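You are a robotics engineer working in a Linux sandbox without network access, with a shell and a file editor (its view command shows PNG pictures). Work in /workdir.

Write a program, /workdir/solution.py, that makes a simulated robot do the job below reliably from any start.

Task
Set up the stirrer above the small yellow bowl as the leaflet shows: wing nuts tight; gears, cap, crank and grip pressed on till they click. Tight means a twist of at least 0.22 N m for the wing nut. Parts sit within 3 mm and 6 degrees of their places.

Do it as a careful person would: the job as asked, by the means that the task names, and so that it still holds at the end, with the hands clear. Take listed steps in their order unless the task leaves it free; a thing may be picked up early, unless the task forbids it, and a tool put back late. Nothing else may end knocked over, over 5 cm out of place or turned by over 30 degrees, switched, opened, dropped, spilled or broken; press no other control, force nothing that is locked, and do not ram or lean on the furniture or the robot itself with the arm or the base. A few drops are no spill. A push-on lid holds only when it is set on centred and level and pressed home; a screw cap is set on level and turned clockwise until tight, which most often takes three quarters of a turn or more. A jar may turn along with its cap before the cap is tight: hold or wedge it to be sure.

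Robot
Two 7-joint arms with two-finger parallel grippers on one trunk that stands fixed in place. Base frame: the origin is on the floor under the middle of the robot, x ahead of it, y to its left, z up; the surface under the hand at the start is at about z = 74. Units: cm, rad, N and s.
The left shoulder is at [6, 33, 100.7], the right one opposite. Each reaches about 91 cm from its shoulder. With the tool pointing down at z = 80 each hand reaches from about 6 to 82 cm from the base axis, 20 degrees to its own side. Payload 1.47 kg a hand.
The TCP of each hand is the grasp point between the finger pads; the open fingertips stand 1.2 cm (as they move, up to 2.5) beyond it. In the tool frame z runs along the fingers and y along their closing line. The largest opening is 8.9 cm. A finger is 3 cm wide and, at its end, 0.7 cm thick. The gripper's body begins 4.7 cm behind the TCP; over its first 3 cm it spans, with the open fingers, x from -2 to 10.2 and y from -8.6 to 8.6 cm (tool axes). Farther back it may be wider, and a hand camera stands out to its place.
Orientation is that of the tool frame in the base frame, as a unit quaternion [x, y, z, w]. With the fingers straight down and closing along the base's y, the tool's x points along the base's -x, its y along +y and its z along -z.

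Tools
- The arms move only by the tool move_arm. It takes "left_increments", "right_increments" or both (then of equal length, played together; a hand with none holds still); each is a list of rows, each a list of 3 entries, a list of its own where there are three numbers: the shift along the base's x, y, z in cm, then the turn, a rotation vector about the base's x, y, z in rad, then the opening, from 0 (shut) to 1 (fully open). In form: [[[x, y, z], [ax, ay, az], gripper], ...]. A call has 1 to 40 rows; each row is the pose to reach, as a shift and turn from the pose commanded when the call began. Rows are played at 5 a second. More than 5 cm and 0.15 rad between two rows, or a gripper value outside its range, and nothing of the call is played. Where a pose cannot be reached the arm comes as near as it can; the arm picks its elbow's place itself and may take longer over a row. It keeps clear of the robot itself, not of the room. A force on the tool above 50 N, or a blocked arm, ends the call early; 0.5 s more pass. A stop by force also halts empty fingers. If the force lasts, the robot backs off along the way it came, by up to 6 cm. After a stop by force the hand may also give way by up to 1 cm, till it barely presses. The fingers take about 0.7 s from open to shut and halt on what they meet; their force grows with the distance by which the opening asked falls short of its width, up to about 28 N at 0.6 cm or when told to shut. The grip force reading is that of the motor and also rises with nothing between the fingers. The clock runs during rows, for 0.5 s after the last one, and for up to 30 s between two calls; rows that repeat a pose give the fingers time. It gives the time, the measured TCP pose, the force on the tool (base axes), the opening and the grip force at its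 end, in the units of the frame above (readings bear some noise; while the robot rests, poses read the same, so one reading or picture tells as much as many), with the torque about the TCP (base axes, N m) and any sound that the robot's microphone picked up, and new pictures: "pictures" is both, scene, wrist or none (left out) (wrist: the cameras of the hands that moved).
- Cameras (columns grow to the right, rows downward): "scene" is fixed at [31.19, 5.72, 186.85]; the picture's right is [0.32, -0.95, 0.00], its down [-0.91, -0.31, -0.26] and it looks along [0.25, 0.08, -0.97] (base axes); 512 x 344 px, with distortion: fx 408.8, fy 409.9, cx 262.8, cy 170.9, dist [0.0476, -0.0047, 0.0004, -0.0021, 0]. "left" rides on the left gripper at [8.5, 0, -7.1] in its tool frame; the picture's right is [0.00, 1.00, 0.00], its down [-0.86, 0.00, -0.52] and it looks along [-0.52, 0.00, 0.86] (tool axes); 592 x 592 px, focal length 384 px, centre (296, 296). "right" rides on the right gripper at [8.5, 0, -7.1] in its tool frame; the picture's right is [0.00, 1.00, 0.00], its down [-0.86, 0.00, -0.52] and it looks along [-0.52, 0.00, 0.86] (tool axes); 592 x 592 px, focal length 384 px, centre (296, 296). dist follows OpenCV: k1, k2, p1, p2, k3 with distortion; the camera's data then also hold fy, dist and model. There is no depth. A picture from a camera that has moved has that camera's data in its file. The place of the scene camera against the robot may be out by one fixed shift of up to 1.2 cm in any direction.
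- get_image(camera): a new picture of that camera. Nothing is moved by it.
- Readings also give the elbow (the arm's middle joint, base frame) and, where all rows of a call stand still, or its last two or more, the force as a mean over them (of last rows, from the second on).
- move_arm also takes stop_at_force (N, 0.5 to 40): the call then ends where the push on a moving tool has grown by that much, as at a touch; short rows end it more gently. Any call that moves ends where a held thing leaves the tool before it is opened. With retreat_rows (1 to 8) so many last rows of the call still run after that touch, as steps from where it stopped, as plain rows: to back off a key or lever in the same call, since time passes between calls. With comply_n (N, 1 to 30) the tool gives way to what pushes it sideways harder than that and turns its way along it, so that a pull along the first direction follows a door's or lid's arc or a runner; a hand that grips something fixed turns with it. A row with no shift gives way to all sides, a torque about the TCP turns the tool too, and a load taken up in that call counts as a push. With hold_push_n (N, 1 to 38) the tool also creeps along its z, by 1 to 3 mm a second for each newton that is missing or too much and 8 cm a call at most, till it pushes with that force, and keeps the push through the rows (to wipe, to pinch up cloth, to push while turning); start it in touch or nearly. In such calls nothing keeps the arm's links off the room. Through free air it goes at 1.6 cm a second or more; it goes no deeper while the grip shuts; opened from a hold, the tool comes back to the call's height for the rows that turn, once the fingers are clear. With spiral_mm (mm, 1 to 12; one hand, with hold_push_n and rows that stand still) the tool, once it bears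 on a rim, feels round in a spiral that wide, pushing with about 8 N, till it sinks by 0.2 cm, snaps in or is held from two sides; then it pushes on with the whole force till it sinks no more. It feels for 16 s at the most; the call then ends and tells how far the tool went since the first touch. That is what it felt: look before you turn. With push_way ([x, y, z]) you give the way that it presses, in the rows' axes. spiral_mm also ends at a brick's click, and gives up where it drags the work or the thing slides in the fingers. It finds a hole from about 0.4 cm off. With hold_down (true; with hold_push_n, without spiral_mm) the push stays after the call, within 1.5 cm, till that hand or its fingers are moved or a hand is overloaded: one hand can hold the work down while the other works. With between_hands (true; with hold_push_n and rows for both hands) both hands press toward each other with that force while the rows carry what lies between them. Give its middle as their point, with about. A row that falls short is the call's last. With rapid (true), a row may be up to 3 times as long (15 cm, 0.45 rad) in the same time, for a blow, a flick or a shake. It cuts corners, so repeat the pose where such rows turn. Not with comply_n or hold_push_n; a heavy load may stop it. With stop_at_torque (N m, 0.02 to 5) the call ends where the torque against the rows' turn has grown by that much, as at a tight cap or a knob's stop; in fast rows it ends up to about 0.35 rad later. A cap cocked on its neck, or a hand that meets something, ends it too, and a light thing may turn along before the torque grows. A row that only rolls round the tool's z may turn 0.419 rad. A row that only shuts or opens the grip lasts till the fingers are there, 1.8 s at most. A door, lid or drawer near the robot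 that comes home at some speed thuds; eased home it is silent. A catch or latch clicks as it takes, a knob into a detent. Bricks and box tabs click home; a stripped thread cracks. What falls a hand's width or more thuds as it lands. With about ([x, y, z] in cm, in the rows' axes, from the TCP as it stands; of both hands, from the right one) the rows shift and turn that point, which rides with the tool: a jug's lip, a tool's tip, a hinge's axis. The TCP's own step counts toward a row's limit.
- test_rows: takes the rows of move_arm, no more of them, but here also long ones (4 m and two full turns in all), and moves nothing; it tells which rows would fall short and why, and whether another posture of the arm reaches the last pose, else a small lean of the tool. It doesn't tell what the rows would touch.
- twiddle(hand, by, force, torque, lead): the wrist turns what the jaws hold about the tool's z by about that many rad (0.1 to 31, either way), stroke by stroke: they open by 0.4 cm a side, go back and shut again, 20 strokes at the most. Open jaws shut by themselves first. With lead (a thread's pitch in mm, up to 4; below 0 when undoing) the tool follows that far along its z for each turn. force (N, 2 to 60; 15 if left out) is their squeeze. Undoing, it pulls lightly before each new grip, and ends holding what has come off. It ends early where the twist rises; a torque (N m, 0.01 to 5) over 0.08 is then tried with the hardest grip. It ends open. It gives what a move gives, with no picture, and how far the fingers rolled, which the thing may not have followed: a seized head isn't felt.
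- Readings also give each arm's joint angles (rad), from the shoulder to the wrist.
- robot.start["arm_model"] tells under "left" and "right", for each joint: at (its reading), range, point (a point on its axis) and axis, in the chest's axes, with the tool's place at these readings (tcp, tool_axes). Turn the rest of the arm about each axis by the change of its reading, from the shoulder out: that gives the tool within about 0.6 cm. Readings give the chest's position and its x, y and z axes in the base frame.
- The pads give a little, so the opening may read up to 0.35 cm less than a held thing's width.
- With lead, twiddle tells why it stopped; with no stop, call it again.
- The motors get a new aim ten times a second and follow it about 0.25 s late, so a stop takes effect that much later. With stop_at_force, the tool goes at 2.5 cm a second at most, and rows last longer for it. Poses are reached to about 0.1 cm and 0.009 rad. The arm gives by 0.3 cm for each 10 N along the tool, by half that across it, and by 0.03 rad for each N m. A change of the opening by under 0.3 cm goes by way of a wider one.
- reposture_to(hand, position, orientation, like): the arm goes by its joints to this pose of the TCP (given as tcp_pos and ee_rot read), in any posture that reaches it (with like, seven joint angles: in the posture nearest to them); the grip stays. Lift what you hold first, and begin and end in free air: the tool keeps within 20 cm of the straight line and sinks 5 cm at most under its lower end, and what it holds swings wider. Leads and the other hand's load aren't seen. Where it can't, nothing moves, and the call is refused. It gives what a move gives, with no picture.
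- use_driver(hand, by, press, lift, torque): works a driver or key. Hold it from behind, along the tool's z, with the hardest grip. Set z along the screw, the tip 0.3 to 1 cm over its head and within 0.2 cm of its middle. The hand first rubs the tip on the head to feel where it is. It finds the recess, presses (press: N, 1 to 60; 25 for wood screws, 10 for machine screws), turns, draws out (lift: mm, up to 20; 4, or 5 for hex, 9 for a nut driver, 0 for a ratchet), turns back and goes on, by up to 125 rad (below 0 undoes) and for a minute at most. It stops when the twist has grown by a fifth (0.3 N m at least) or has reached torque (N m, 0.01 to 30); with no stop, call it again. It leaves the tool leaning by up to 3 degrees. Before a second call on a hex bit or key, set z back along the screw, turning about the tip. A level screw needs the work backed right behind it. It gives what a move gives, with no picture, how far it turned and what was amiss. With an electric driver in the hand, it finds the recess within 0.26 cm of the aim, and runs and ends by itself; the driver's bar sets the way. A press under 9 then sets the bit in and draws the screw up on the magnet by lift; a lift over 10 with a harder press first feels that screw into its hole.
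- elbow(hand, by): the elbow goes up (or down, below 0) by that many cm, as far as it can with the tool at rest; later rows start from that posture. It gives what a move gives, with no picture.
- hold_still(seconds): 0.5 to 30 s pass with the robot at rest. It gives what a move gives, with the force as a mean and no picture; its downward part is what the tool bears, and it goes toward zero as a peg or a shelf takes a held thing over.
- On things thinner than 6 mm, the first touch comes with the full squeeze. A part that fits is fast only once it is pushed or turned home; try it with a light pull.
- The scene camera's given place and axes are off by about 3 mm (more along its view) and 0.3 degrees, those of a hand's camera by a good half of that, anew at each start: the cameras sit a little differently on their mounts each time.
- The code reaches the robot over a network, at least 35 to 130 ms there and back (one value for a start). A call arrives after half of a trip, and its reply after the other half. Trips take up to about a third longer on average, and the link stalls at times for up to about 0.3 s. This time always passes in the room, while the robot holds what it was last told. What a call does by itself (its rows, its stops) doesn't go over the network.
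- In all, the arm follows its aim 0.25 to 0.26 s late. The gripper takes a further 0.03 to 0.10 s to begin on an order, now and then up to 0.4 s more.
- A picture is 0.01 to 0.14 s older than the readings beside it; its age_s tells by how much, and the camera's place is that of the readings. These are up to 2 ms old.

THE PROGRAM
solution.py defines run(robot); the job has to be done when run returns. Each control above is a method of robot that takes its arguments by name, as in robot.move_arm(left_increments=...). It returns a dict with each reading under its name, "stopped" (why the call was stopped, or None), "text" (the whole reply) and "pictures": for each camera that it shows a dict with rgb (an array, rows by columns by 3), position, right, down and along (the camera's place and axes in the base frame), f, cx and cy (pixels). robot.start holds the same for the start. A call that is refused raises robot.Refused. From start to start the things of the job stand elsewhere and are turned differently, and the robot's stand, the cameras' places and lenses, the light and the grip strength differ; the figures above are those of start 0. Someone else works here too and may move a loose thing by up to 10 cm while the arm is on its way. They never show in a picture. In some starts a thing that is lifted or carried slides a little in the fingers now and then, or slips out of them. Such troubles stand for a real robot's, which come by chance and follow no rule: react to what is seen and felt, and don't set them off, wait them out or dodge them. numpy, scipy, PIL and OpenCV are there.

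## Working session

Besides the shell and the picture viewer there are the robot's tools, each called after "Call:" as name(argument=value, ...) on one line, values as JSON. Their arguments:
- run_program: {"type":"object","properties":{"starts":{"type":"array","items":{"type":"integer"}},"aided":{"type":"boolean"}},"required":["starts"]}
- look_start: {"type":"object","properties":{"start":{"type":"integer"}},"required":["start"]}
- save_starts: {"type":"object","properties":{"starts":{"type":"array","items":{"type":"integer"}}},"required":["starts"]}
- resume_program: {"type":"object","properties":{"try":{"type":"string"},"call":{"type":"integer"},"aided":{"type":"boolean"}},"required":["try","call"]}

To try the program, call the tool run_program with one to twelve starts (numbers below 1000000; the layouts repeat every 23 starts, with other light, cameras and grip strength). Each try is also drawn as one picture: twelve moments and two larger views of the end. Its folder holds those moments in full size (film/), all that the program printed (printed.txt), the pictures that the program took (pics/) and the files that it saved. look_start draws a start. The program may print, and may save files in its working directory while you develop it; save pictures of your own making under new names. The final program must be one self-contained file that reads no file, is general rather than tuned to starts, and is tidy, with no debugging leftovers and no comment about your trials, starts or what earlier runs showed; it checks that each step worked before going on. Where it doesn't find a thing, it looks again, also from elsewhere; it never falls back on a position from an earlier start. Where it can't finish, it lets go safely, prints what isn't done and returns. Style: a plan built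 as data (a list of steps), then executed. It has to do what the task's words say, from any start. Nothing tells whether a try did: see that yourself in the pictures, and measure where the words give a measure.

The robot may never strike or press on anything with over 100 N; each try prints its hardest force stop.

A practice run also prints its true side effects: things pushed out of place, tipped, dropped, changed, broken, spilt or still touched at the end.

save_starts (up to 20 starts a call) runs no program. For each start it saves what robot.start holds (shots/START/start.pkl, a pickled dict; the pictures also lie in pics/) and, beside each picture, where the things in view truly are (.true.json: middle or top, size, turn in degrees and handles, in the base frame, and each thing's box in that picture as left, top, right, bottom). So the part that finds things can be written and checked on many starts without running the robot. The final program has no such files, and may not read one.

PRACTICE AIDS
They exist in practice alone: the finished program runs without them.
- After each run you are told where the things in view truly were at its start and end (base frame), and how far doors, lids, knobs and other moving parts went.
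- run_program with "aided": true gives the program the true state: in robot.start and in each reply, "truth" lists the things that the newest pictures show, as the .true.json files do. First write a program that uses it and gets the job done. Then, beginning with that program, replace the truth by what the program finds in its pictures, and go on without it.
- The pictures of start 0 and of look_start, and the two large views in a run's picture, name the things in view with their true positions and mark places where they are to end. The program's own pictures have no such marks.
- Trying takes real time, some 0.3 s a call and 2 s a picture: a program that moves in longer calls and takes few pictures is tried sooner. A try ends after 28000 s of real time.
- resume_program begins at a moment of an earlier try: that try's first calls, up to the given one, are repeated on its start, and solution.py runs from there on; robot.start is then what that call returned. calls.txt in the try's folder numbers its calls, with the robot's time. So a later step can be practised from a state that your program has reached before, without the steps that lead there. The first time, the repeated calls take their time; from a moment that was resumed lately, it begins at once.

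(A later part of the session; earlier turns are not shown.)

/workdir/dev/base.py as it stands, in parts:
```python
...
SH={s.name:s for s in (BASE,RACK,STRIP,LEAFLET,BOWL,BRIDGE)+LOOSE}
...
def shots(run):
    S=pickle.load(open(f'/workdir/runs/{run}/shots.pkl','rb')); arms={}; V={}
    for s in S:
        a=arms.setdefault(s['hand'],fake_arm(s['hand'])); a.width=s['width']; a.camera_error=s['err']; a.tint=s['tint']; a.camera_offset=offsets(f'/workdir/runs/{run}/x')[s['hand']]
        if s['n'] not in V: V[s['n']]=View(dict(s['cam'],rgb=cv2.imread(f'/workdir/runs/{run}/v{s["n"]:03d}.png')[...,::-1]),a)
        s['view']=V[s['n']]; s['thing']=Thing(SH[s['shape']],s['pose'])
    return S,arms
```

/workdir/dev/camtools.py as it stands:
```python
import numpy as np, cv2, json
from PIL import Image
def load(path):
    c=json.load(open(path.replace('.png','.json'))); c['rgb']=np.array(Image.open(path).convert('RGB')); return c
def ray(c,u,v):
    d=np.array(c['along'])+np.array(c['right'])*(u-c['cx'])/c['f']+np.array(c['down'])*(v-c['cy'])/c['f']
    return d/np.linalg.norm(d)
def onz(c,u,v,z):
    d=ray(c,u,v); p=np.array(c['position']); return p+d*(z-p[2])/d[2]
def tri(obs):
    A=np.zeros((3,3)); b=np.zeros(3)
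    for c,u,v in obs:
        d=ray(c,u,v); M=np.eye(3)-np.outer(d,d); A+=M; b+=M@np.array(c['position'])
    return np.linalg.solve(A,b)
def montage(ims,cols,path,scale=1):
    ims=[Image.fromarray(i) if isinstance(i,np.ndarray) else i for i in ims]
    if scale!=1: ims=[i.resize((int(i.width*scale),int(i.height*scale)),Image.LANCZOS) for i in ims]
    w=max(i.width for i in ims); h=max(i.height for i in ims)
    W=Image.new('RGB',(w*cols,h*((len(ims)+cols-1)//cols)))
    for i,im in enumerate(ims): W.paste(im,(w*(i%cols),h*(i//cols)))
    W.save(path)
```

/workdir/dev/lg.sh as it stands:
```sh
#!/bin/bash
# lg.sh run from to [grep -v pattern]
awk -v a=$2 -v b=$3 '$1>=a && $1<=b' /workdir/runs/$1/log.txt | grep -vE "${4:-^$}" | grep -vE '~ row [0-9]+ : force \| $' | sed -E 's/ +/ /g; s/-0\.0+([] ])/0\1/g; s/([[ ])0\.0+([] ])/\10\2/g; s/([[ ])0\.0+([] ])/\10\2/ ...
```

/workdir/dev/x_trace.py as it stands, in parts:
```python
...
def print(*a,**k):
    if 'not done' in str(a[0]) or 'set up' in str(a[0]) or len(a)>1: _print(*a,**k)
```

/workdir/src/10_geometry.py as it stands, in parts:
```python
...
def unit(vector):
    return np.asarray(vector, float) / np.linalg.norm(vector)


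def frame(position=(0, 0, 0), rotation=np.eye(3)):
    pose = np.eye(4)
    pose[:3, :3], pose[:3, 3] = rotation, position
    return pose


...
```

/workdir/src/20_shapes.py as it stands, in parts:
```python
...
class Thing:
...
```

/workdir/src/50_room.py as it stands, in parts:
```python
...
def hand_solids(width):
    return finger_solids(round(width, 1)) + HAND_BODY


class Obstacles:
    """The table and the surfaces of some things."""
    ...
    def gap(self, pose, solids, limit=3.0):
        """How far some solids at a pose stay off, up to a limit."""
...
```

View /workdir/pics/a.png

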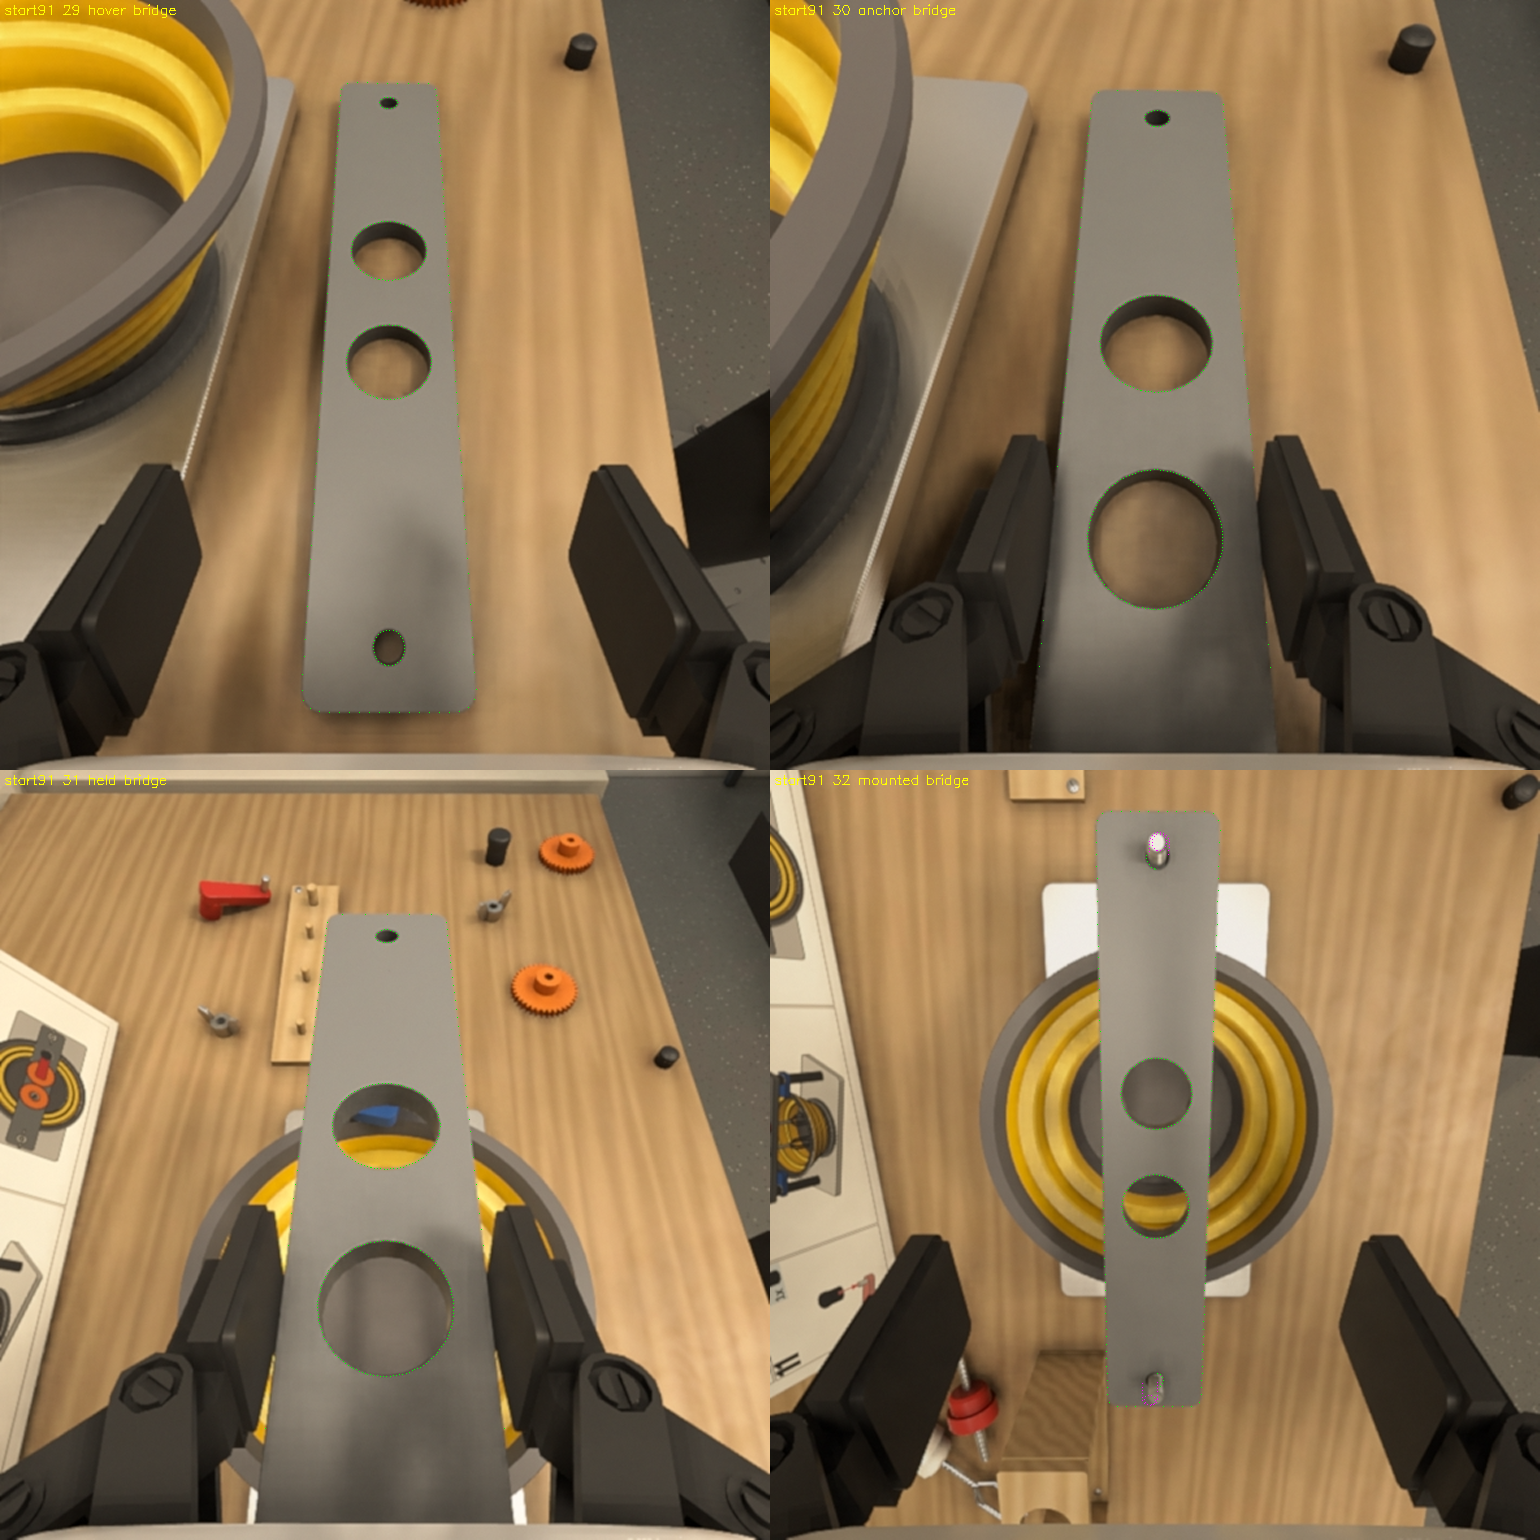

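```bash
cd /workdir; export OMP_NUM_THREADS=1 OPENBLAS_NUM_THREADS=1; cat > dev/t_lift.py <<'EOF'
exec(open('/workdir/dev/base.py').read())
for run in sorted(glob.glob('/workdir/runs/02[24]_*')):
    S=pickle.load(open(run+'/shots.pkl','rb')); out=[]
    for s in S:
        if s['tag']!='anchor': continue
        T=[Thing(SH[n],p) for n,p in s['things']]; part=min((t for t in T if t.shape.name==s['shape']),key=lambda t:np.linalg.norm(t.pose-s['before']))
        ob=Obstacles(t for t in T if t is not part); tool=s['tool']; ways=[]
        for way in Z, unit(0.3*Z-tool[:3,2]):
            gaps=[ob.gap(frame(way*l)@part.pose,part.shape.solids+part.shape.wires) for l in range(20)]
            length=next((k for k in range(4,20) if gaps[k]>2.8),7)
            hg=[ob.gap(frame(way*l)@tool,hand_solids(s['width']),2) for l in range(1,length)]
            ways.append((min(min(gaps[1:length])-gaps[0],0)+min(min(hg),.3)+.25*(way is Z),min(hg),min(gaps[1:length]),length,way is Z))
        w=max(ways)
        if w[1]<.95 or w[2]<.5: out.append(f"{s['shape']}#{s['n']} "+' '.join(f"{'ZB'[not x[4]]}{'*'*(x is w)}:h{x[1]:.1f} p{x[2]:.1f}" for x in ways))
    print(run[-7:],'; '.join(out))
EOF
python dev/t_lift.py
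```

```text
start46 bridge#30 Z*:h0.1 p1.0 B:h0.8 p0.8; wing nut#34 Z*:h1.3 p0.5 B:h1.3 p0.5; white beater#47 Z*:h0.5 p1.0 B:h0.2 p0.9
start47 wing nut#38 Z*:h0.5 p1.0 B:h0.5 p1.0; white beater#42 Z*:h0.8 p1.0 B:h0.6 p0.9; red beater#46 Z*:h0.8 p1.0 B:h0.8 p1.0
start48 white beater#45 Z*:h-0.0 p0.3 B:h0.4 p-0.2; red beater#52 Z*:h2.0 p0.4 B:h2.0 p0.4; cap#69 Z*:h0.7 p1.0 B:h0.7 p0.9; grip#88 Z*:h0.6 p1.0 B:h0.6 p1.0
start49 red beater#2 Z*:h0.5 p0.2 B:h0.2 p-0.1; spacer#25 Z*:h0.8 p1.0 B:h0.8 p1.0; white beater#45 Z*:h0.6 p0.2 B:h0.5 p0.5; cap#66 Z*:h0.8 p1.0 B:h0.8 p1.0
start55 white beater#2 Z*:h1.2 p0.2 B:h1.4 p0.6; pillar#15 Z*:h1.1 p-0.0 B:h1.1 p-0.0
start58 bridge#30 Z*:h0.3 p0.9 B:h0.9 p0.7; red beater#49 Z:h1.2 p-0.6 B*:h0.9 p0.8
start64 red beater#49 Z*:h0.3 p0.8 B:h0.5 p1.0; red beater#52 Z*:h0.7 p1.0 B:h0.7 p0.9; red beater#54 Z*:h0.8 p1.0 B:h0.8 p1.0; crank#75 Z*:h0.6 p-0.3 B:h0.7 p-0.1; grip#88 Z*:h0.6 p1.0 B:h0.6 p1.0
start67 red beater#2 Z*:h1.2 p-0.3 B:h1.2 p-0.6; rim clamp#21 Z*:h0.6 p0.4 B:h0.8 p0.9; bridge#38 Z*:h0.4 p1.0 B:h0.9 p0.8; cap#66 Z*:h0.1 p0.7 B:h0.1 p0.7; grip#80 Z*:h0.9 p1.0 B:h0.9 p1.0
start73 spacer#29 Z*:h0.8 p1.0 B:h0.7 p1.0; wing nut#43 Z*:h0.8 p1.0 B:h0.8 p1.0; white beater#47 Z*:h1.3 p0.4 B:h1.3 p0.5; red beater#51 Z*:h0.8 p1.0 B:h1.2 p1.0; cap#66 Z*:h0.8 p1.0 B:h0.8 p1.0
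start74 bridge#30 Z*:h0.7 p1.0 B:h0.9 p1.0; red beater#49 Z*:h0.8 p1.0 B:h0.9 p1.0; crank#65 Z*:h0.9 p0.5 B:h0.9 p0.7
start75 white beater#30 Z*:h1.2 p0.2 B:h1.2 p0.1; bridge#33 Z*:h0.4 p0.5 B:h0.9 p0.5; red beater#49 Z*:h0.4 p0.9 B:h0.2 p0.8; red beater#51 Z*:h0.5 p1.1 B:h0.3 p1.0
start80 spacer#26 Z:h-0.6 p-0.8 B*:h0.9 p0.9; bridge#30 Z*:h0.6 p1.0 B:h1.0 p0.8; wing nut#34 Z*:h0.7 p1.0 B:h0.7 p1.0; red beater#42 Z*:h0.5 p0.1 B:h0.8 p0.5
start82 bridge#30 Z*:h0.5 p1.0 B:h0.8 p0.9; white beater#42 Z*:h1.2 p-0.6 B:h1.2 p-0.6; red beater#49 Z*:h0.7 p1.0 B:h0.7 p1.0
start86 pillar#10 Z*:h1.2 p0.4 B:h1.1 p0.6
start89 bridge#36 Z*:h0.6 p1.0 B:h1.1 p0.9
start91 bridge#30 Z:h-0.4 p0.9 B*:h0.9 p0.7; red beater#52 Z*:h0.1 p1.0 B:h0.4 p1.0
```

```bash
cd /workdir; for r in runs/024_start{73,74,80,82,86,91} runs/022_start{46,58,67}; do echo "== $r"; TQ=1 dev/lg.sh $(basename $r) 0 200 | grep -E "(held|above|sunk|mounted|anchor) bowl" | sed 's/ bowl//' | cut -c1-100; done; grep -h "route.* bridge" runs/02[24]_*/log.txt | cut -c1-100
```

```text
== runs/024_start73
100 anchor d[.08 .03 .07][.1 -.2 0] edge .74 #5
106 held d[-.05 .04 -.03][0 0 0] edge .74 #6
110 above d[.01 .01 -.14][.1 -.4 .1] w 1.26 F[-.4 .5 -1.7] T[.06 -.12 -.01]
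111 sunk d[-.06 .02 0][0 .3 0] w 1.26 F[0 -.4 -2.2] T[.05 -.14 -.02]
113 sunk d[.03 0 .11][-.1 .1 .1] w 1.26 F[.4 -.1 1.0] T[-.04 -.04 .02]
117 mounted d[-.06 -.04 .01][-.1 0 0] edge .64 #7
== runs/024_start74
80 anchor d[-.09 -.05 .18][.1 -1.2 2.0] edge .75 #2
87 held d[.02 -.04 -.09][.1 0 0] edge .76 #3
92 above d[.07 -.11 -.02][-.4 0 .3] w 1.05 F[0 -1.4 -2.4] T[.11 -.10 -.01]
94 sunk d[.09 0 -.01][.3 0 .3] w 1.05 F[.5 .9 -2.1] T[.12 -.14 0]
96 sunk d[.10 -.01 .06][-.2 -.1 -.4] w 1.05 F[.5 -.2 -.1] T[.06 -.07 -.04]
100 mounted d[.03 -.05 -.09][-.1 .1 0] edge .70 #4
== runs/024_start80
74 anchor d[.01 -.07 .10][-.3 .2 0] edge .70 #2
80 held d[.12 -.03 .06][-.1 -.1 0] edge .76 #3
84 above d[-.08 .09 .08][.1 .4 -.2] w 1.05 F[-.3 .5 -2.5] T[.06 -.17 .03]
86 sunk d[.03 .02 0][.2 .1 .3] w 1.05 F[-.1 -.2 -.9] T[.08 -.12 -.01]
88 sunk d[.03 .02 .11][-.1 -.2 -.3] w 1.05 F[.7 .4 1.9] T[.04 -.08 .01]
92 mounted d[-.09 -.04 -.01][0 -.1 0] edge .69 #4
== runs/024_start82
73 anchor d[-.07 .11 .19][.1 -1.1 1.3] edge .74 #2
80 held d[-.01 -.07 .04][-.2 .1 0] edge .73 #3
83 above d[-.09 -.01 .07][.1 .1 0] w 1.08 F[.7 .2 -1.0] T[.10 -.10 -.01]
85 sunk d[-.06 -.07 .07][-.2 .2 0] w 1.08 F[-.5 0 -1.0] T[.14 -.09 .01]
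88 sunk d[.02 -.12 .23][-.3 0 0] w 1.08 F[-.8 0 .3] T[.01 -.03 -.01]
91 mounted d[-.11 -.14 .04][.1 -.2 0] edge .68 #4
== runs/024_start86
69 anchor d[-.01 .11 .17][-.5 -.6 .7] edge .72 #2
75 held d[-.03 .01 -.01][.1 0 0] edge .73 #3
79 above d[.02 -.09 .04][-.1 .2 .2] w 1.06 F[0 -.1 -2.0] T[.10 -.13 .01]
80 sunk d[-.04 -.04 .10][-.1 .2 .2] w 1.06 F[-.2 .1 -1.0] T[.09 -.16 -.03]
82 sunk d[-.02 .02 .13][-.2 0 .1] w 1.06 F[-.3 .8 .6] T[-.03 -.01 -.05]
86 mounted d[-.11 0 -.01][0 0 0] edge .64 #4
== runs/024_start91
71 anchor d[.08 .04 .22][-.5 .2 -.7] edge .74 #2
77 held d[.01 -.03 0][.2 -.2 0] edge .74 #3
82 above d[.06 -.06 .11][.1 -.1 .1] w 1.25 F[.4 .8 -2.3] T[.16 -.04 .02]
84 sunk d[-.08 .01 .06][.1 -.1 .1] w 1.25 F[-.3 .5 -1.6] T[.14 -.09 0]
86 sunk d[-.04 -.07 .18][-.2 0 -.4] w 1.25 F[-.3 0 -.9] T[.06 -.01 .01]
89 mounted d[-.17 -.10 -.05][-.1 .2 0] edge .61 #4
== runs/022_start46
72 anchor d[0 .07 .11][.4 .2 0] edge .75 #2
78 held d[-.02 -.10 .03][-.4 0 0] edge .76 #3
81 above d[.07 .01 -.11][0 -.1 0] w 1.30 F[-.1 .3 -1.9] T[-.16 .08 .02]
83 sunk d[.02 .10 -.05][.3 -.1 0] w 1.30 F[-.3 -.3 -1.2] T[-.12 .10 -.02]
85 sunk d[.15 .03 .20][.2 -.2 0] w 1.30 F[-1.4 .4 1.1] T[-.04 -.04 .01]
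88 mounted d[.14 .11 .01][.1 -.2 0] edge .64 #4
== runs/022_start58
69 anchor d[.03 -.08 .05][-.4 .5 0] edge .66 #2
76 held d[.06 0 .05][.2 0 0] edge .74 #3
79 above d[0 .02 0][.2 .2 .1] w 1.24 F[.2 -.2 -3.2] T[.11 -.13 0]
81 sunk d[.11 -.04 -.02][-.1 -.2 0] w 1.24 F[-.7 1.0 -2.4] T[.09 -.09 .04]
83 sunk d[-.07 .03 .10][-.1 0 -.4] w 1.24 F[.2 .1 .5] T[.10 -.08 .02]
87 mounted d[-.10 .02 -.02][0 -.1 0] edge .72 #4
== runs/022_start67
107 anchor d[-.03 .10 .05][.3 .1 0] edge .73 #5
114 held d[.01 -.06 .04][-.1 0 0] edge .73 #6
117 above d[-.05 -.04 -.02][-.1 .2 -.2] w 1.27 F[.3 .3 -1.7] T[.04 -.17 -.04]
119 sunk d[.04 .08 .01][.4 0 -.2] w 1.27 F[-.1 .7 -2.2] T[.05 -.15 .01]
121 sunk d[-.02 .01 .14][-.1 .2 -.2] w 1.27 F[1.7 .5 1.5] T[.02 -.10 -.01]
124 mounted d[-.16 -.09 -.02][0 .1 0] edge .59 #7
  342    route 2.3 bridge left direct=True hold 1 cost 1.50 steep 0.80 open 7.2 at [52.2 15.0 74.0]
  324    route 0.2 bridge left direct=True hold 0 cost 0.09 steep 0.00 open 7.2 at [34.4 20.9 74.0]
   31    route bridge left direct=False hold 0 cost 0.08 steep 0.00 open 7.2 at [31.7 20.9 74.0]
  319    route 0.2 bridge left direct=True hold 0 cost 0.06 steep 0.00 open 7.2 at [65.0 66.0 74.0]
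  340    route 0.3 bridge left direct=True hold 0 cost 0.17 steep 0.20 open 6.6 at [31.2 24.2 74.0]
  482    route 0.9 bridge left direct=True hold 2 cost 0.64 steep 0.40 open 6.6 at [74.8 18.2 74.0]
  328    route 2.3 bridge left direct=True hold 1 cost 1.48 steep 0.80 open 6.0 at [39.0 15.0 74.0]
  343    route 0.2 bridge left direct=True hold 0 cost 0.11 steep 0.00 open 7.2 at [42.1 25.5 74.0]
  381    route 2.4 bridge left direct=True hold 1 cost 1.56 steep 0.80 open 6.6 at [34.0 20.1 74.0]
   32    route bridge left direct=False hold 0 cost 0.09 steep 0.00 open 7.2 at [28.9 16.0 74.0]
  416    route 0.1 bridge left direct=True hold 0 cost 0.06 steep 0.00 open 7.2 at [56.0 60.0 74.0]
  436    route 0.2 bridge left direct=True hold 0 cost 0.12 steep 0.00 open 7.2 at [56.1 59.9 74.0]
  378    route 0.5 bridge left direct=True hold 0 cost 0.32 steep 0.20 open 6.6 at [35.7 34.5 74.0]
  328    route 2.3 bridge left direct=True hold 1 cost 1.41 steep 0.80 open 6.6 at [45.1 15.7 74.0]
  302    route 2.3 bridge left direct=True hold 1 cost 1.42 steep 0.80 open 7.2 at [34.6 16.4 74.0]
  342    route 1.6 bridge left direct=True hold 2 cost 1.10 steep 0.60 open 6.0 at [36.6 31.4 74.0]
  328    route 0.8 bridge left direct=True hold 2 cost 0.63 steep 0.20 open 6.6 at [36.6 23.5 74.0]
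  359    route 1.6 bridge left direct=True hold 2 cost 1.12 steep 0.60 open 6.0 at [33.6 30.4 74.0]
  398    route 3.2 bridge left direct=True hold 1 cost 1.83 steep 1.00 open 6.6 at [46.2 8.9 74.0]
```

```bash
cd /workdir; for f in $(grep -l "slipped out" runs/0{1[5-9],2}*/log.txt); do echo "== $f"; grep -B4 -A7 "!!.*slipped out" $f | grep -vE " T |stirrer 0|carrier|^--" | grep -E "anchor|slipped|route|held|left the tool" | sed -E 's/ +/ /g; s/d\[.*\]//; s/direct.*open/ /' | cut -c1-70 | tr '\n' ';'; echo; done; ls -d runs/0{1[5-9],2}* | wc -l
```

```text
== runs/018_start18/log.txt
 761 anchor gear  edge 0.39 col 0.51 #64; 763 ~ row 1 : the held thing left the tool | ; 763 !! the gear slipped out; 769 route 0.2 gear left   4.2 at [44.3 32.9 74.0]; 776 anchor gear  edge 0.41 col 0.65 #66; 780 held gear  edge 0.39 col 0.66 #67;
== runs/018_start19/log.txt
 938 anchor gear  edge 0.47 col 0.43 #77; 943 ~ row 9 : the held thing left the tool | heard: thud; 943 !! the gear slipped out; 948 route 0.2 gear left   4.2 at [36.1 2.5 74.0]; 956 anchor gear  edge 0.50 col 0.65 #79; 962 held gear  edge 0.48 col 0.75 #80;
== runs/018_start4/log.txt
 59 anchor pillar  edge 0.59 col 0.91 #2; 63 ~ row 9 : the held thing left the tool | ; 63 !! the pillar slipped out; 69 route 1.7 pillar left   4.2 at [63.5 70.6 75.1]; 82 route crank right   4.2 at [43.8 -29.8 74.4];
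== runs/018_start7/log.txt
 339 route 1.9 white beater left   2.8 at [46.9 66.3 75.1]; 348 anchor white beater  edge 0.49 col 0.92 #28; 350 !! the white beater slipped out; 359 route 2.1 white beater left   2.8 at [46.9 65.3 75.2]; 369 route 2.1 white beater left   6.0 at [46.9 65.3 76.0]; 756 anchor white beater  edge 0.69 col 0.06 #52; 760 ~ row 9 : the held thing left the tool | ; 760 !! the white beater slipped out; 767 route 1.9 white beater left   2.8 at [56.1 62.2 75.6]; 777 route 2.8 white beater left   2.8 at [56.0 62.2 75.6];
== runs/018_start8/log.txt
 496 anchor wing nut  edge 0.53 col 0.60 #38; 502 ~ row 15 : the held thing left the tool | heard: thud; 502 !! the wing nut slipped out; 516 route wing nut left   2.6 at [46.3 -3.7 74.0];
== runs/019_start11/log.txt
 221 anchor bridge  edge 0.83 #18; 224 ~ row 3 : the held thing left the tool | ; 224 !! the bridge slipped out; 229 route 0.2 bridge left   7.2 at [34.7 16.5 74.0]; 239 anchor bridge  edge 0.80 #20; 242 ~ row 3 : the held thing left the tool | ; 242 !! the bridge slipped out; 251 route 0.2 bridge right   7.2 at [34.5 16.4 74.0]; 267 anchor bridge  edge 0.75 #22;
== runs/019_start14/log.txt
 350 anchor white beater  edge 0.49 col 0.90 #24; 354 ~ row 8 : the held thing left the tool | ; 354 !! the white beater slipped out; 361 route 2.0 white beater left   2.8 at [67.6 48.5 76.0]; 373 anchor white beater  edge 0.23 col 0.18 #26;
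== runs/019_start15/log.txt
 623 anchor grip  edge 0.12 col 0.59 #67; 632 ~ row 25 : the held thing left the tool | heard: thud; 632 !! the grip slipped out; 642 route 0.2 grip left   4.5 at [41.9 3.7 74.0]; 652 anchor grip  edge 0.65 col 0.69 #69;
== runs/021_start33/log.txt
 99 anchor pillar  edge 0.79 col 0.93 #6; 104 RAW stopped in row 10 (left hand): the held thing left the tool; ; 104 ~ row 10 : the held thing left the tool | heard: thud; 104 !! the pillar slipped out; 110 route 0.3 pillar left   4.2 at [30.4 -22.8 74.0]; 122 anchor pillar  edge 0.78 col 0.84 #8; 129 held pillar  edge 0.79 col 0.92 #9;
== runs/021_start38/log.txt
 71 anchor bowl  edge 0.76 #2; 75 RAW stopped in row 8 (left hand): the held thing left the tool; th; 75 ~ row 8 : the held thing left the tool | ; 75 !! the bowl slipped out; 105 route 3.1 bowl left   3.2 at [42.5 74.1 74.0];
== runs/021_start42/log.txt
 275 anchor spacer  edge 0.78 col 0.79 #26; 280 ~ row 11 : the held thing left the tool | ; 280 !! the spacer slipped out; 286 route 2.0 spacer right   4.2 at [73.8 -18.2 75.1]; 296 anchor spacer  edge 0.80 col 0.91 #28; 304 held spacer  edge 0.80 col 0.93 #29; 732 anchor red beater  edge 0.41 col 0.91 #48; 738 ~ row 7 : the held thing left the tool | heard: thud; 738 !! the red beater slipped out; 744 route 2.0 red beater left   2.8 at [59.9 73.8 76.0]; 755 anchor red beater  edge 0.42 col 0.90 #50; 765 held red beater  edge 0.51 col 0.66 #51;
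== runs/022_start46/log.txt
 576 anchor wing nut  edge 0.57 col 0.48 #41; 580 ~ row 11 : the held thing left the tool | ; 580 !! the wing nut slipped out; 586 route 0.3 wing nut left   3.8 at [55.9 -8.8 74.0]; 600 anchor wing nut  edge 0.65 col 0.48 #43; 603 held wing nut  edge 0.67 col 0.63 #44; 815 route 1.4 red beater left   2.8 at [71.5 60.7 76.0]; 828 anchor red beater  edge 0.51 col 0.95 #54; 829 !! the red beater slipped out; 835 route 1.4 red beater left   2.8 at [71.3 60.5 76.0]; 845 anchor red beater  edge 0.35 col 0.71 #56; 851 ~ row 8 : the held thing left the tool | ; 851 !! the red beater slipped out; 858 route 1.5 red beater left   2.8 at [72.6 61.2 76.0]; 868 anchor red beater  edge 0.41 col 0.73 #58; 877 held red beater  edge 0.37 col 0.45 #59;
== runs/022_start48/log.txt
 905 anchor cap  edge 0.53 col 0.97 #67; 910 ~ row 16 : the held thing left the tool | heard: thud; 910 !! the cap slipped out; 917 route cap right   3.6 at [51.6 -8.6 74.8]; 1012 anchor cap  edge 0.51 col 0.88 #75; 1018 ~ row 14 : the held thing left the tool | heard: thud; 1018 !! the cap slipped out; 1070 route cap right   3.0 at [52.1 -21.7 75.4];
== runs/022_start49/log.txt
 710 anchor red beater  edge 0.35 col 0.50 #49; 715 ~ row 13 : the held thing left the tool | heard: thud; 715 !! the red beater slipped out; 722 route 1.6 red beater left   2.8 at [43.1 60.0 76.0]; 734 anchor red beater  edge 0.39 col 0.70 #51; 744 held red beater  edge 0.34 col 0.44 #52; 857 anchor cap  edge 0.65 col 0.91 #64; 863 ~ row 18 : the held thing left the tool | heard: thud; 863 !! the cap slipped out; 880 route cap left   3.6 at [62.9 24.0 74.8]; 891 anchor cap  edge 0.58 col 0.77 #66;
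== runs/022_start55/log.txt
 121 route 0.2 pillar left   4.2 at [61.5 -16.5 74.0]; 132 anchor pillar  edge 0.87 col 0.92 #9; 133 !! the pillar slipped out; 138 route 0.6 pillar left   4.2 at [49.9 -28.0 74.0]; 150 anchor pillar  edge 0.78 col 0.94 #11; 156 held pillar  edge 0.84 col 0.92 #12;
== runs/022_start58/log.txt
 837 anchor gear  edge 0.46 col 0.51 #54; 841 ~ row 8 : the held thing left the tool | heard: thud; 841 !! the gear slipped out; 847 route 0.2 gear right   4.2 at [56.4 -31.8 74.0]; 859 anchor gear  edge 0.47 col 0.44 #56; 866 held gear  edge 0.53 col 0.71 #57;
== runs/024_start73/log.txt
 426 anchor bridge  edge 0.75 #33; 428 ~ row 3 : the held thing left the tool | ; 428 !! the bridge slipped out; 436 route 0.2 bridge left   7.2 at [56.1 59.9 74.0]; 444 anchor bridge  edge 0.69 #35;
47
```

```bash
cd /workdir; for f in runs/02[24]_*/log.txt; do echo -n "$(echo $f | cut -c6-16) "; awk '/== cp/{if(n)printf " | "; n=0} / stroke /{match($0,/F\[[^]]*\]/); split(substr($0,RSTART+2,RLENGTH-3),a," "); v=sqrt(a[1]^2+a[2]^2); n++; if(v>2.2) printf "%d:%.1f ",n,v} END{print ""}' $f; done
```

```text
022_start46 1:4.6 3:2.3 6:3.2 7:2.3 10:3.5 11:2.7  | 1:4.6 2:2.7 4:4.9 5:3.8 6:5.2 7:5.9 9:5.4 10:3.1 11:4.6  | 
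022_start47 1:3.3 4:3.2 6:2.5  | 8:2.5 9:3.2 12:2.9  | 
022_start48 1:3.4 2:3.1 8:3.5  | 4:3.6 7:2.5  | 
022_start49 2:3.6  | 2:3.7 6:4.2  | 
022_start55 1:3.5 4:3.7 9:2.6  | 5:2.4 7:4.2 10:3.1 12:3.9  | 
022_start58 1:2.9 2:2.4 6:2.3  | 7:3.3 12:3.1  | 
022_start64 1:3.6 2:3.0 3:4.6 4:2.7 5:2.3 7:3.5 11:2.7 12:2.8 13:2.9  | 1:3.3 11:2.7 12:2.2  | 
022_start67 1:4.1 10:5.6 12:2.9  |  | 
024_start73 1:4.1 2:3.4 8:2.6 10:2.8  | 2:3.8  | 
024_start74 1:3.5 2:4.2 5:2.9 8:2.5  | 2:2.2 8:3.4  | 
024_start75 1:3.1 2:3.9 9:3.0 11:2.3  | 2:2.5 3:2.8 9:2.7  | 
024_start80 1:2.5 2:2.4 7:4.8  | 2:3.0 4:4.5  | 
024_start82 5:2.6 9:2.5 10:2.7  | 1:3.0 4:2.4 7:5.8  | 
024_start86 1:3.4 2:4.0 8:2.5 11:2.8  | 1:3.1 2:2.6 4:2.6 10:2.6 11:2.7 13:2.6  | 
024_start89 9:3.0 11:3.6 12:4.0  | 1:3.6 2:2.3 12:3.5  | 
024_start91 1:3.3 2:3.3 3:2.3 6:2.6 7:2.6 9:3.4  | 1:4.4 2:5.9 4:2.3 8:3.1 9:2.4 11:4.9  | 
```

```bash
cd /workdir; TQ=1 dev/lg.sh 024_start91 1040 1190 'stirrer \.|carrier|T beater|T spindle|T red|T white|T wing'; echo; TQ=1 dev/lg.sh 024_start82 985 1040 'stirrer \.|carrier|T beater|T spindle|T red|T white|T wing'
```

```text
1046 above cap d[-.05 -.04 .12][.1 .4 -.3] w 1.55 F[.5 -.3 .6] T[-.02 .01 0]
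1048 sunk cap d[0 -.13 .43][.1 -.1 .3] w 1.55 F[-.7 .3 1.0] T[.01 -.01 -.02]
1051 sunk cap d[.02 .11 .44][.1 0 -.2] w 1.55 F[-.6 .6 .7] T[-.01 .02 -.02]
1054 sunk cap d[.01 .03 .45][-.2 .1 0] w 1.55 F[.1 -.9 -.7] T[-.04 -.02 -.03]
1057 sunk cap d[-.07 0 .44][.2 0 -.1] w 1.55 F[.1 .4 1.5] T[.02 .01 -.01]
1060 sunk cap d[-.04 .06 -.10][-.2 .1 .4] w 1.55 F[-.5 .7 -.2] T[-.03 -.03 .02]
1061 sunk cap d[0 -.03 .79][0 0 0] w 1.55 F[.3 -.4 -.5] T[0 0 .04]
1063 ~ | heard: snap
1063 pressed 10 cap d[-.16 .02 .06][-.3 -.3 .5] w 1.55 F[-1.1 1.2 8.1] T[.06 .10 -.01]
1067 stirrer .35 765 [ .04 .01 -0. -0. ]
1067 mounted cap d[-.15 -.01 .06][0 -.2 0] edge .72 col .57 #69
1067 == cp15 call 608 crank
1067 route .7 crank right True hold 0 cost .26 steep .39 open 4.2 at [77.3 -28.4 74.4]
1074 hover crank d[-.01 .02 0][0 0 .1] edge .67 col .96 #70
1082 closed crank w 2.21 F[.1 0 0] T[0 -.03 -.01]
1082 anchor crank d[-.05 -.03 0][-.3 0 .8] edge .67 col .87 #71
1084 !! the place is out of reach
1090 held crank d[-.03 .02 .02][0 0 .1] edge .63 col .94 #72
1094 down crank d[-.03 .07 0][.2 .1 -.2] w 2.21 F[-.4 -.3 .7] T[.02 .01 -.01]
1098 route .4 crank left True hold 0 cost .20 steep .22 open 4.2 at [43.8 -11.7 74.4]
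1106 hover crank d[.06 .02 0][0 0 -.2] edge .72 col .96 #73
1113 closed crank w 2.21 F[-.3 -.2 -.4] T[0 .05 0]
1113 anchor crank d[.04 -.04 -.01][0 .1 .2] edge .64 col .83 #74
1122 held crank d[.01 0 .01][0 0 0] edge .56 col .75 #75
1122 stirrer .31 535 [ .02 -.03 0. 0. ]
1126 above crank d[-.04 .03 -.06][.1 .1 0] w 2.21 F[0 -.6 -.7] T[.01 .02 -.01]
1128 sunk crank d[-.11 .06 -.06][.1 .1 0] w 2.21 F[.4 1.1 .2] T[.04 0 .01]
1130 sunk crank d[-.04 -.02 .14][.1 .1 0] w 2.21 F[-.3 -.8 -.1] T[0 0 -.01]
1131 sunk crank d[.09 0 .76][.2 0 -.1] w 2.21 F[.8 1.0 .4] T[.06 -.02 .01]
1133 ~ | heard: snap
1133 pressed 10 crank d[.06 0 .03][.2 -.1 -.1] w 2.21 F[-4.4 3.0 8.3] T[.17 .15 -.04]
1137 stirrer .33 490 [-0. -0. -0. -0.]
1137 mounted crank d[0 0 .01][-.2 -.2 2.3] edge .20 col .60 #76
1137 == cp16 call 649 grip
1137 route .2 grip right True hold 0 cost .03 steep 0 open 4.5 at [48.1 -37.3 74.0]
1145 hover grip d[-.01 -.01 0][0 0 0] edge .79 col .85 #77
1153 closed grip w 2.49 F[-.1 0 0] T[.04 -.02 .01]
1153 anchor grip d[-.03 .01 .01][0 0 0] edge .59 col .76 #78
1158 held grip d[.05 0 .03][0 0 0] edge .61 col .79 #79
1158 turned crank d[-.08 .04 0][0 0 10.8] edge .71 col .82 #79
1158 stirrer .49 734 [-.02 .02 -0. 0. ]
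1162 held grip d[0 .01 .01][0 0 0] edge .73 col .82 #80
1162 turned crank d[0 -.01 0][-.1 0 0] edge .73 col .81 #80
1162 stirrer .51 708 [-.01 0. -0. 0. ]
1168 above grip d[.11 -.04 -.02][.1 .2 0] w 2.49 F[.2 .1 -1.0] T[-.03 0 0]
1170 sunk grip d[-.06 .01 .01][-.2 -.1 0] w 2.49 F[-1.0 -.3 -.2] T[-.01 .01 .02]
1172 sunk grip d[.05 0 .09][0 -.2 0] w 2.49 F[.5 -.1 -.5] T[.04 0 -.02]
1174 ~ row 5 : force | heard: snap
1174 sunk grip d[-.01 -.01 .74][.1 .1 .1] w 2.49 F[-.3 .1 2.2] T[.10 .05 .03]
1177 turned crank d[.02 -.01 0][0 0 -.2] edge .73 col .74 #81
1177 stirrer .50 620 [ 0. .02 -0. -0. ]
1177 mounted grip d[.03 -.03 .04][0 -.1 0] edge .74 col .77 #81

988 above crank d[.07 .07 -.12][.1 0 0] w 2.22 F[-.4 0 -.4] T[.01 -.01 .01]
990 sunk crank d[.09 .05 .26][.1 0 0] w 2.22 F[0 .9 .5] T[0 -.02 0]
993 sunk crank d[-.06 .11 -.05][.1 .1 .1] w 2.22 F[-1.1 -.7 -.2] T[-.01 .03 0]
995 sunk crank d[.04 -.05 0][.1 .1 .1] w 2.22 F[-.5 .5 -.4] T[-.04 .02 .03]
997 ~ row 3 : force | heard: snap
997 sunk crank d[-.12 .07 .65][.2 .3 0] w 2.22 F[-1.3 .5 -1.9] T[.03 .16 -.03]
1000 stirrer .35 489 [-0. -.03 0. 0. ]
1000 mounted crank d[-.05 -.07 -.02][.9 -.2 2.8] edge .26 col .70 #70
1000 == cp16 call 543 grip
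1000 route .1 grip left True hold 0 cost .05 steep 0 open 4.5 at [32.1 11.2 74.0]
1006 T stirrer crank [52.9, 25.2, 93.5] -86.0 0
1006 hover grip d[-.01 .01 0][0 0 0] edge .77 col .80 #71
1013 closed grip w 2.43 F[.2 -.2 0] T[0 -.02 .02]
1013 anchor grip d[.04 .03 .01][0 0 0] edge .64 col .93 #72
1018 held grip d[0 .01 .03][0 0 0] edge .62 col .91 #73
1018 turned crank d[-.05 .06 0][.1 0 3.4] edge .69 col .84 #73
1018 stirrer .56 707 [-0. .02 -0. -0. ]
1024 above grip d[-.01 .01 .08][-.1 -.1 -.1] w 2.43 F[-.5 -.1 .5] T[-.02 0 0]
1026 sunk grip d[.10 .09 -.04][-.1 -.1 0] w 2.43 F[.3 -.1 0] T[0 0 0]
1028 sunk grip d[-.04 .06 -.02][.1 .1 -.1] w 2.43 F[-.5 -.7 .5] T[.01 0 -.05]
1030 ~ row 5 : force | heard: snap
1030 sunk grip d[-.03 .06 .72][.2 -.4 0] w 2.43 F[-.4 1.6 1.5] T[.10 -.08 .01]
1034 turned crank d[-.04 .02 0][0 0 -.6] edge .72 col .68 #74
1034 stirrer .57 652 [-.01 0. 0. 0. ]
1034 mounted grip d[-.02 0 .02][0 -.2 0] edge .67 col .86 #74
```

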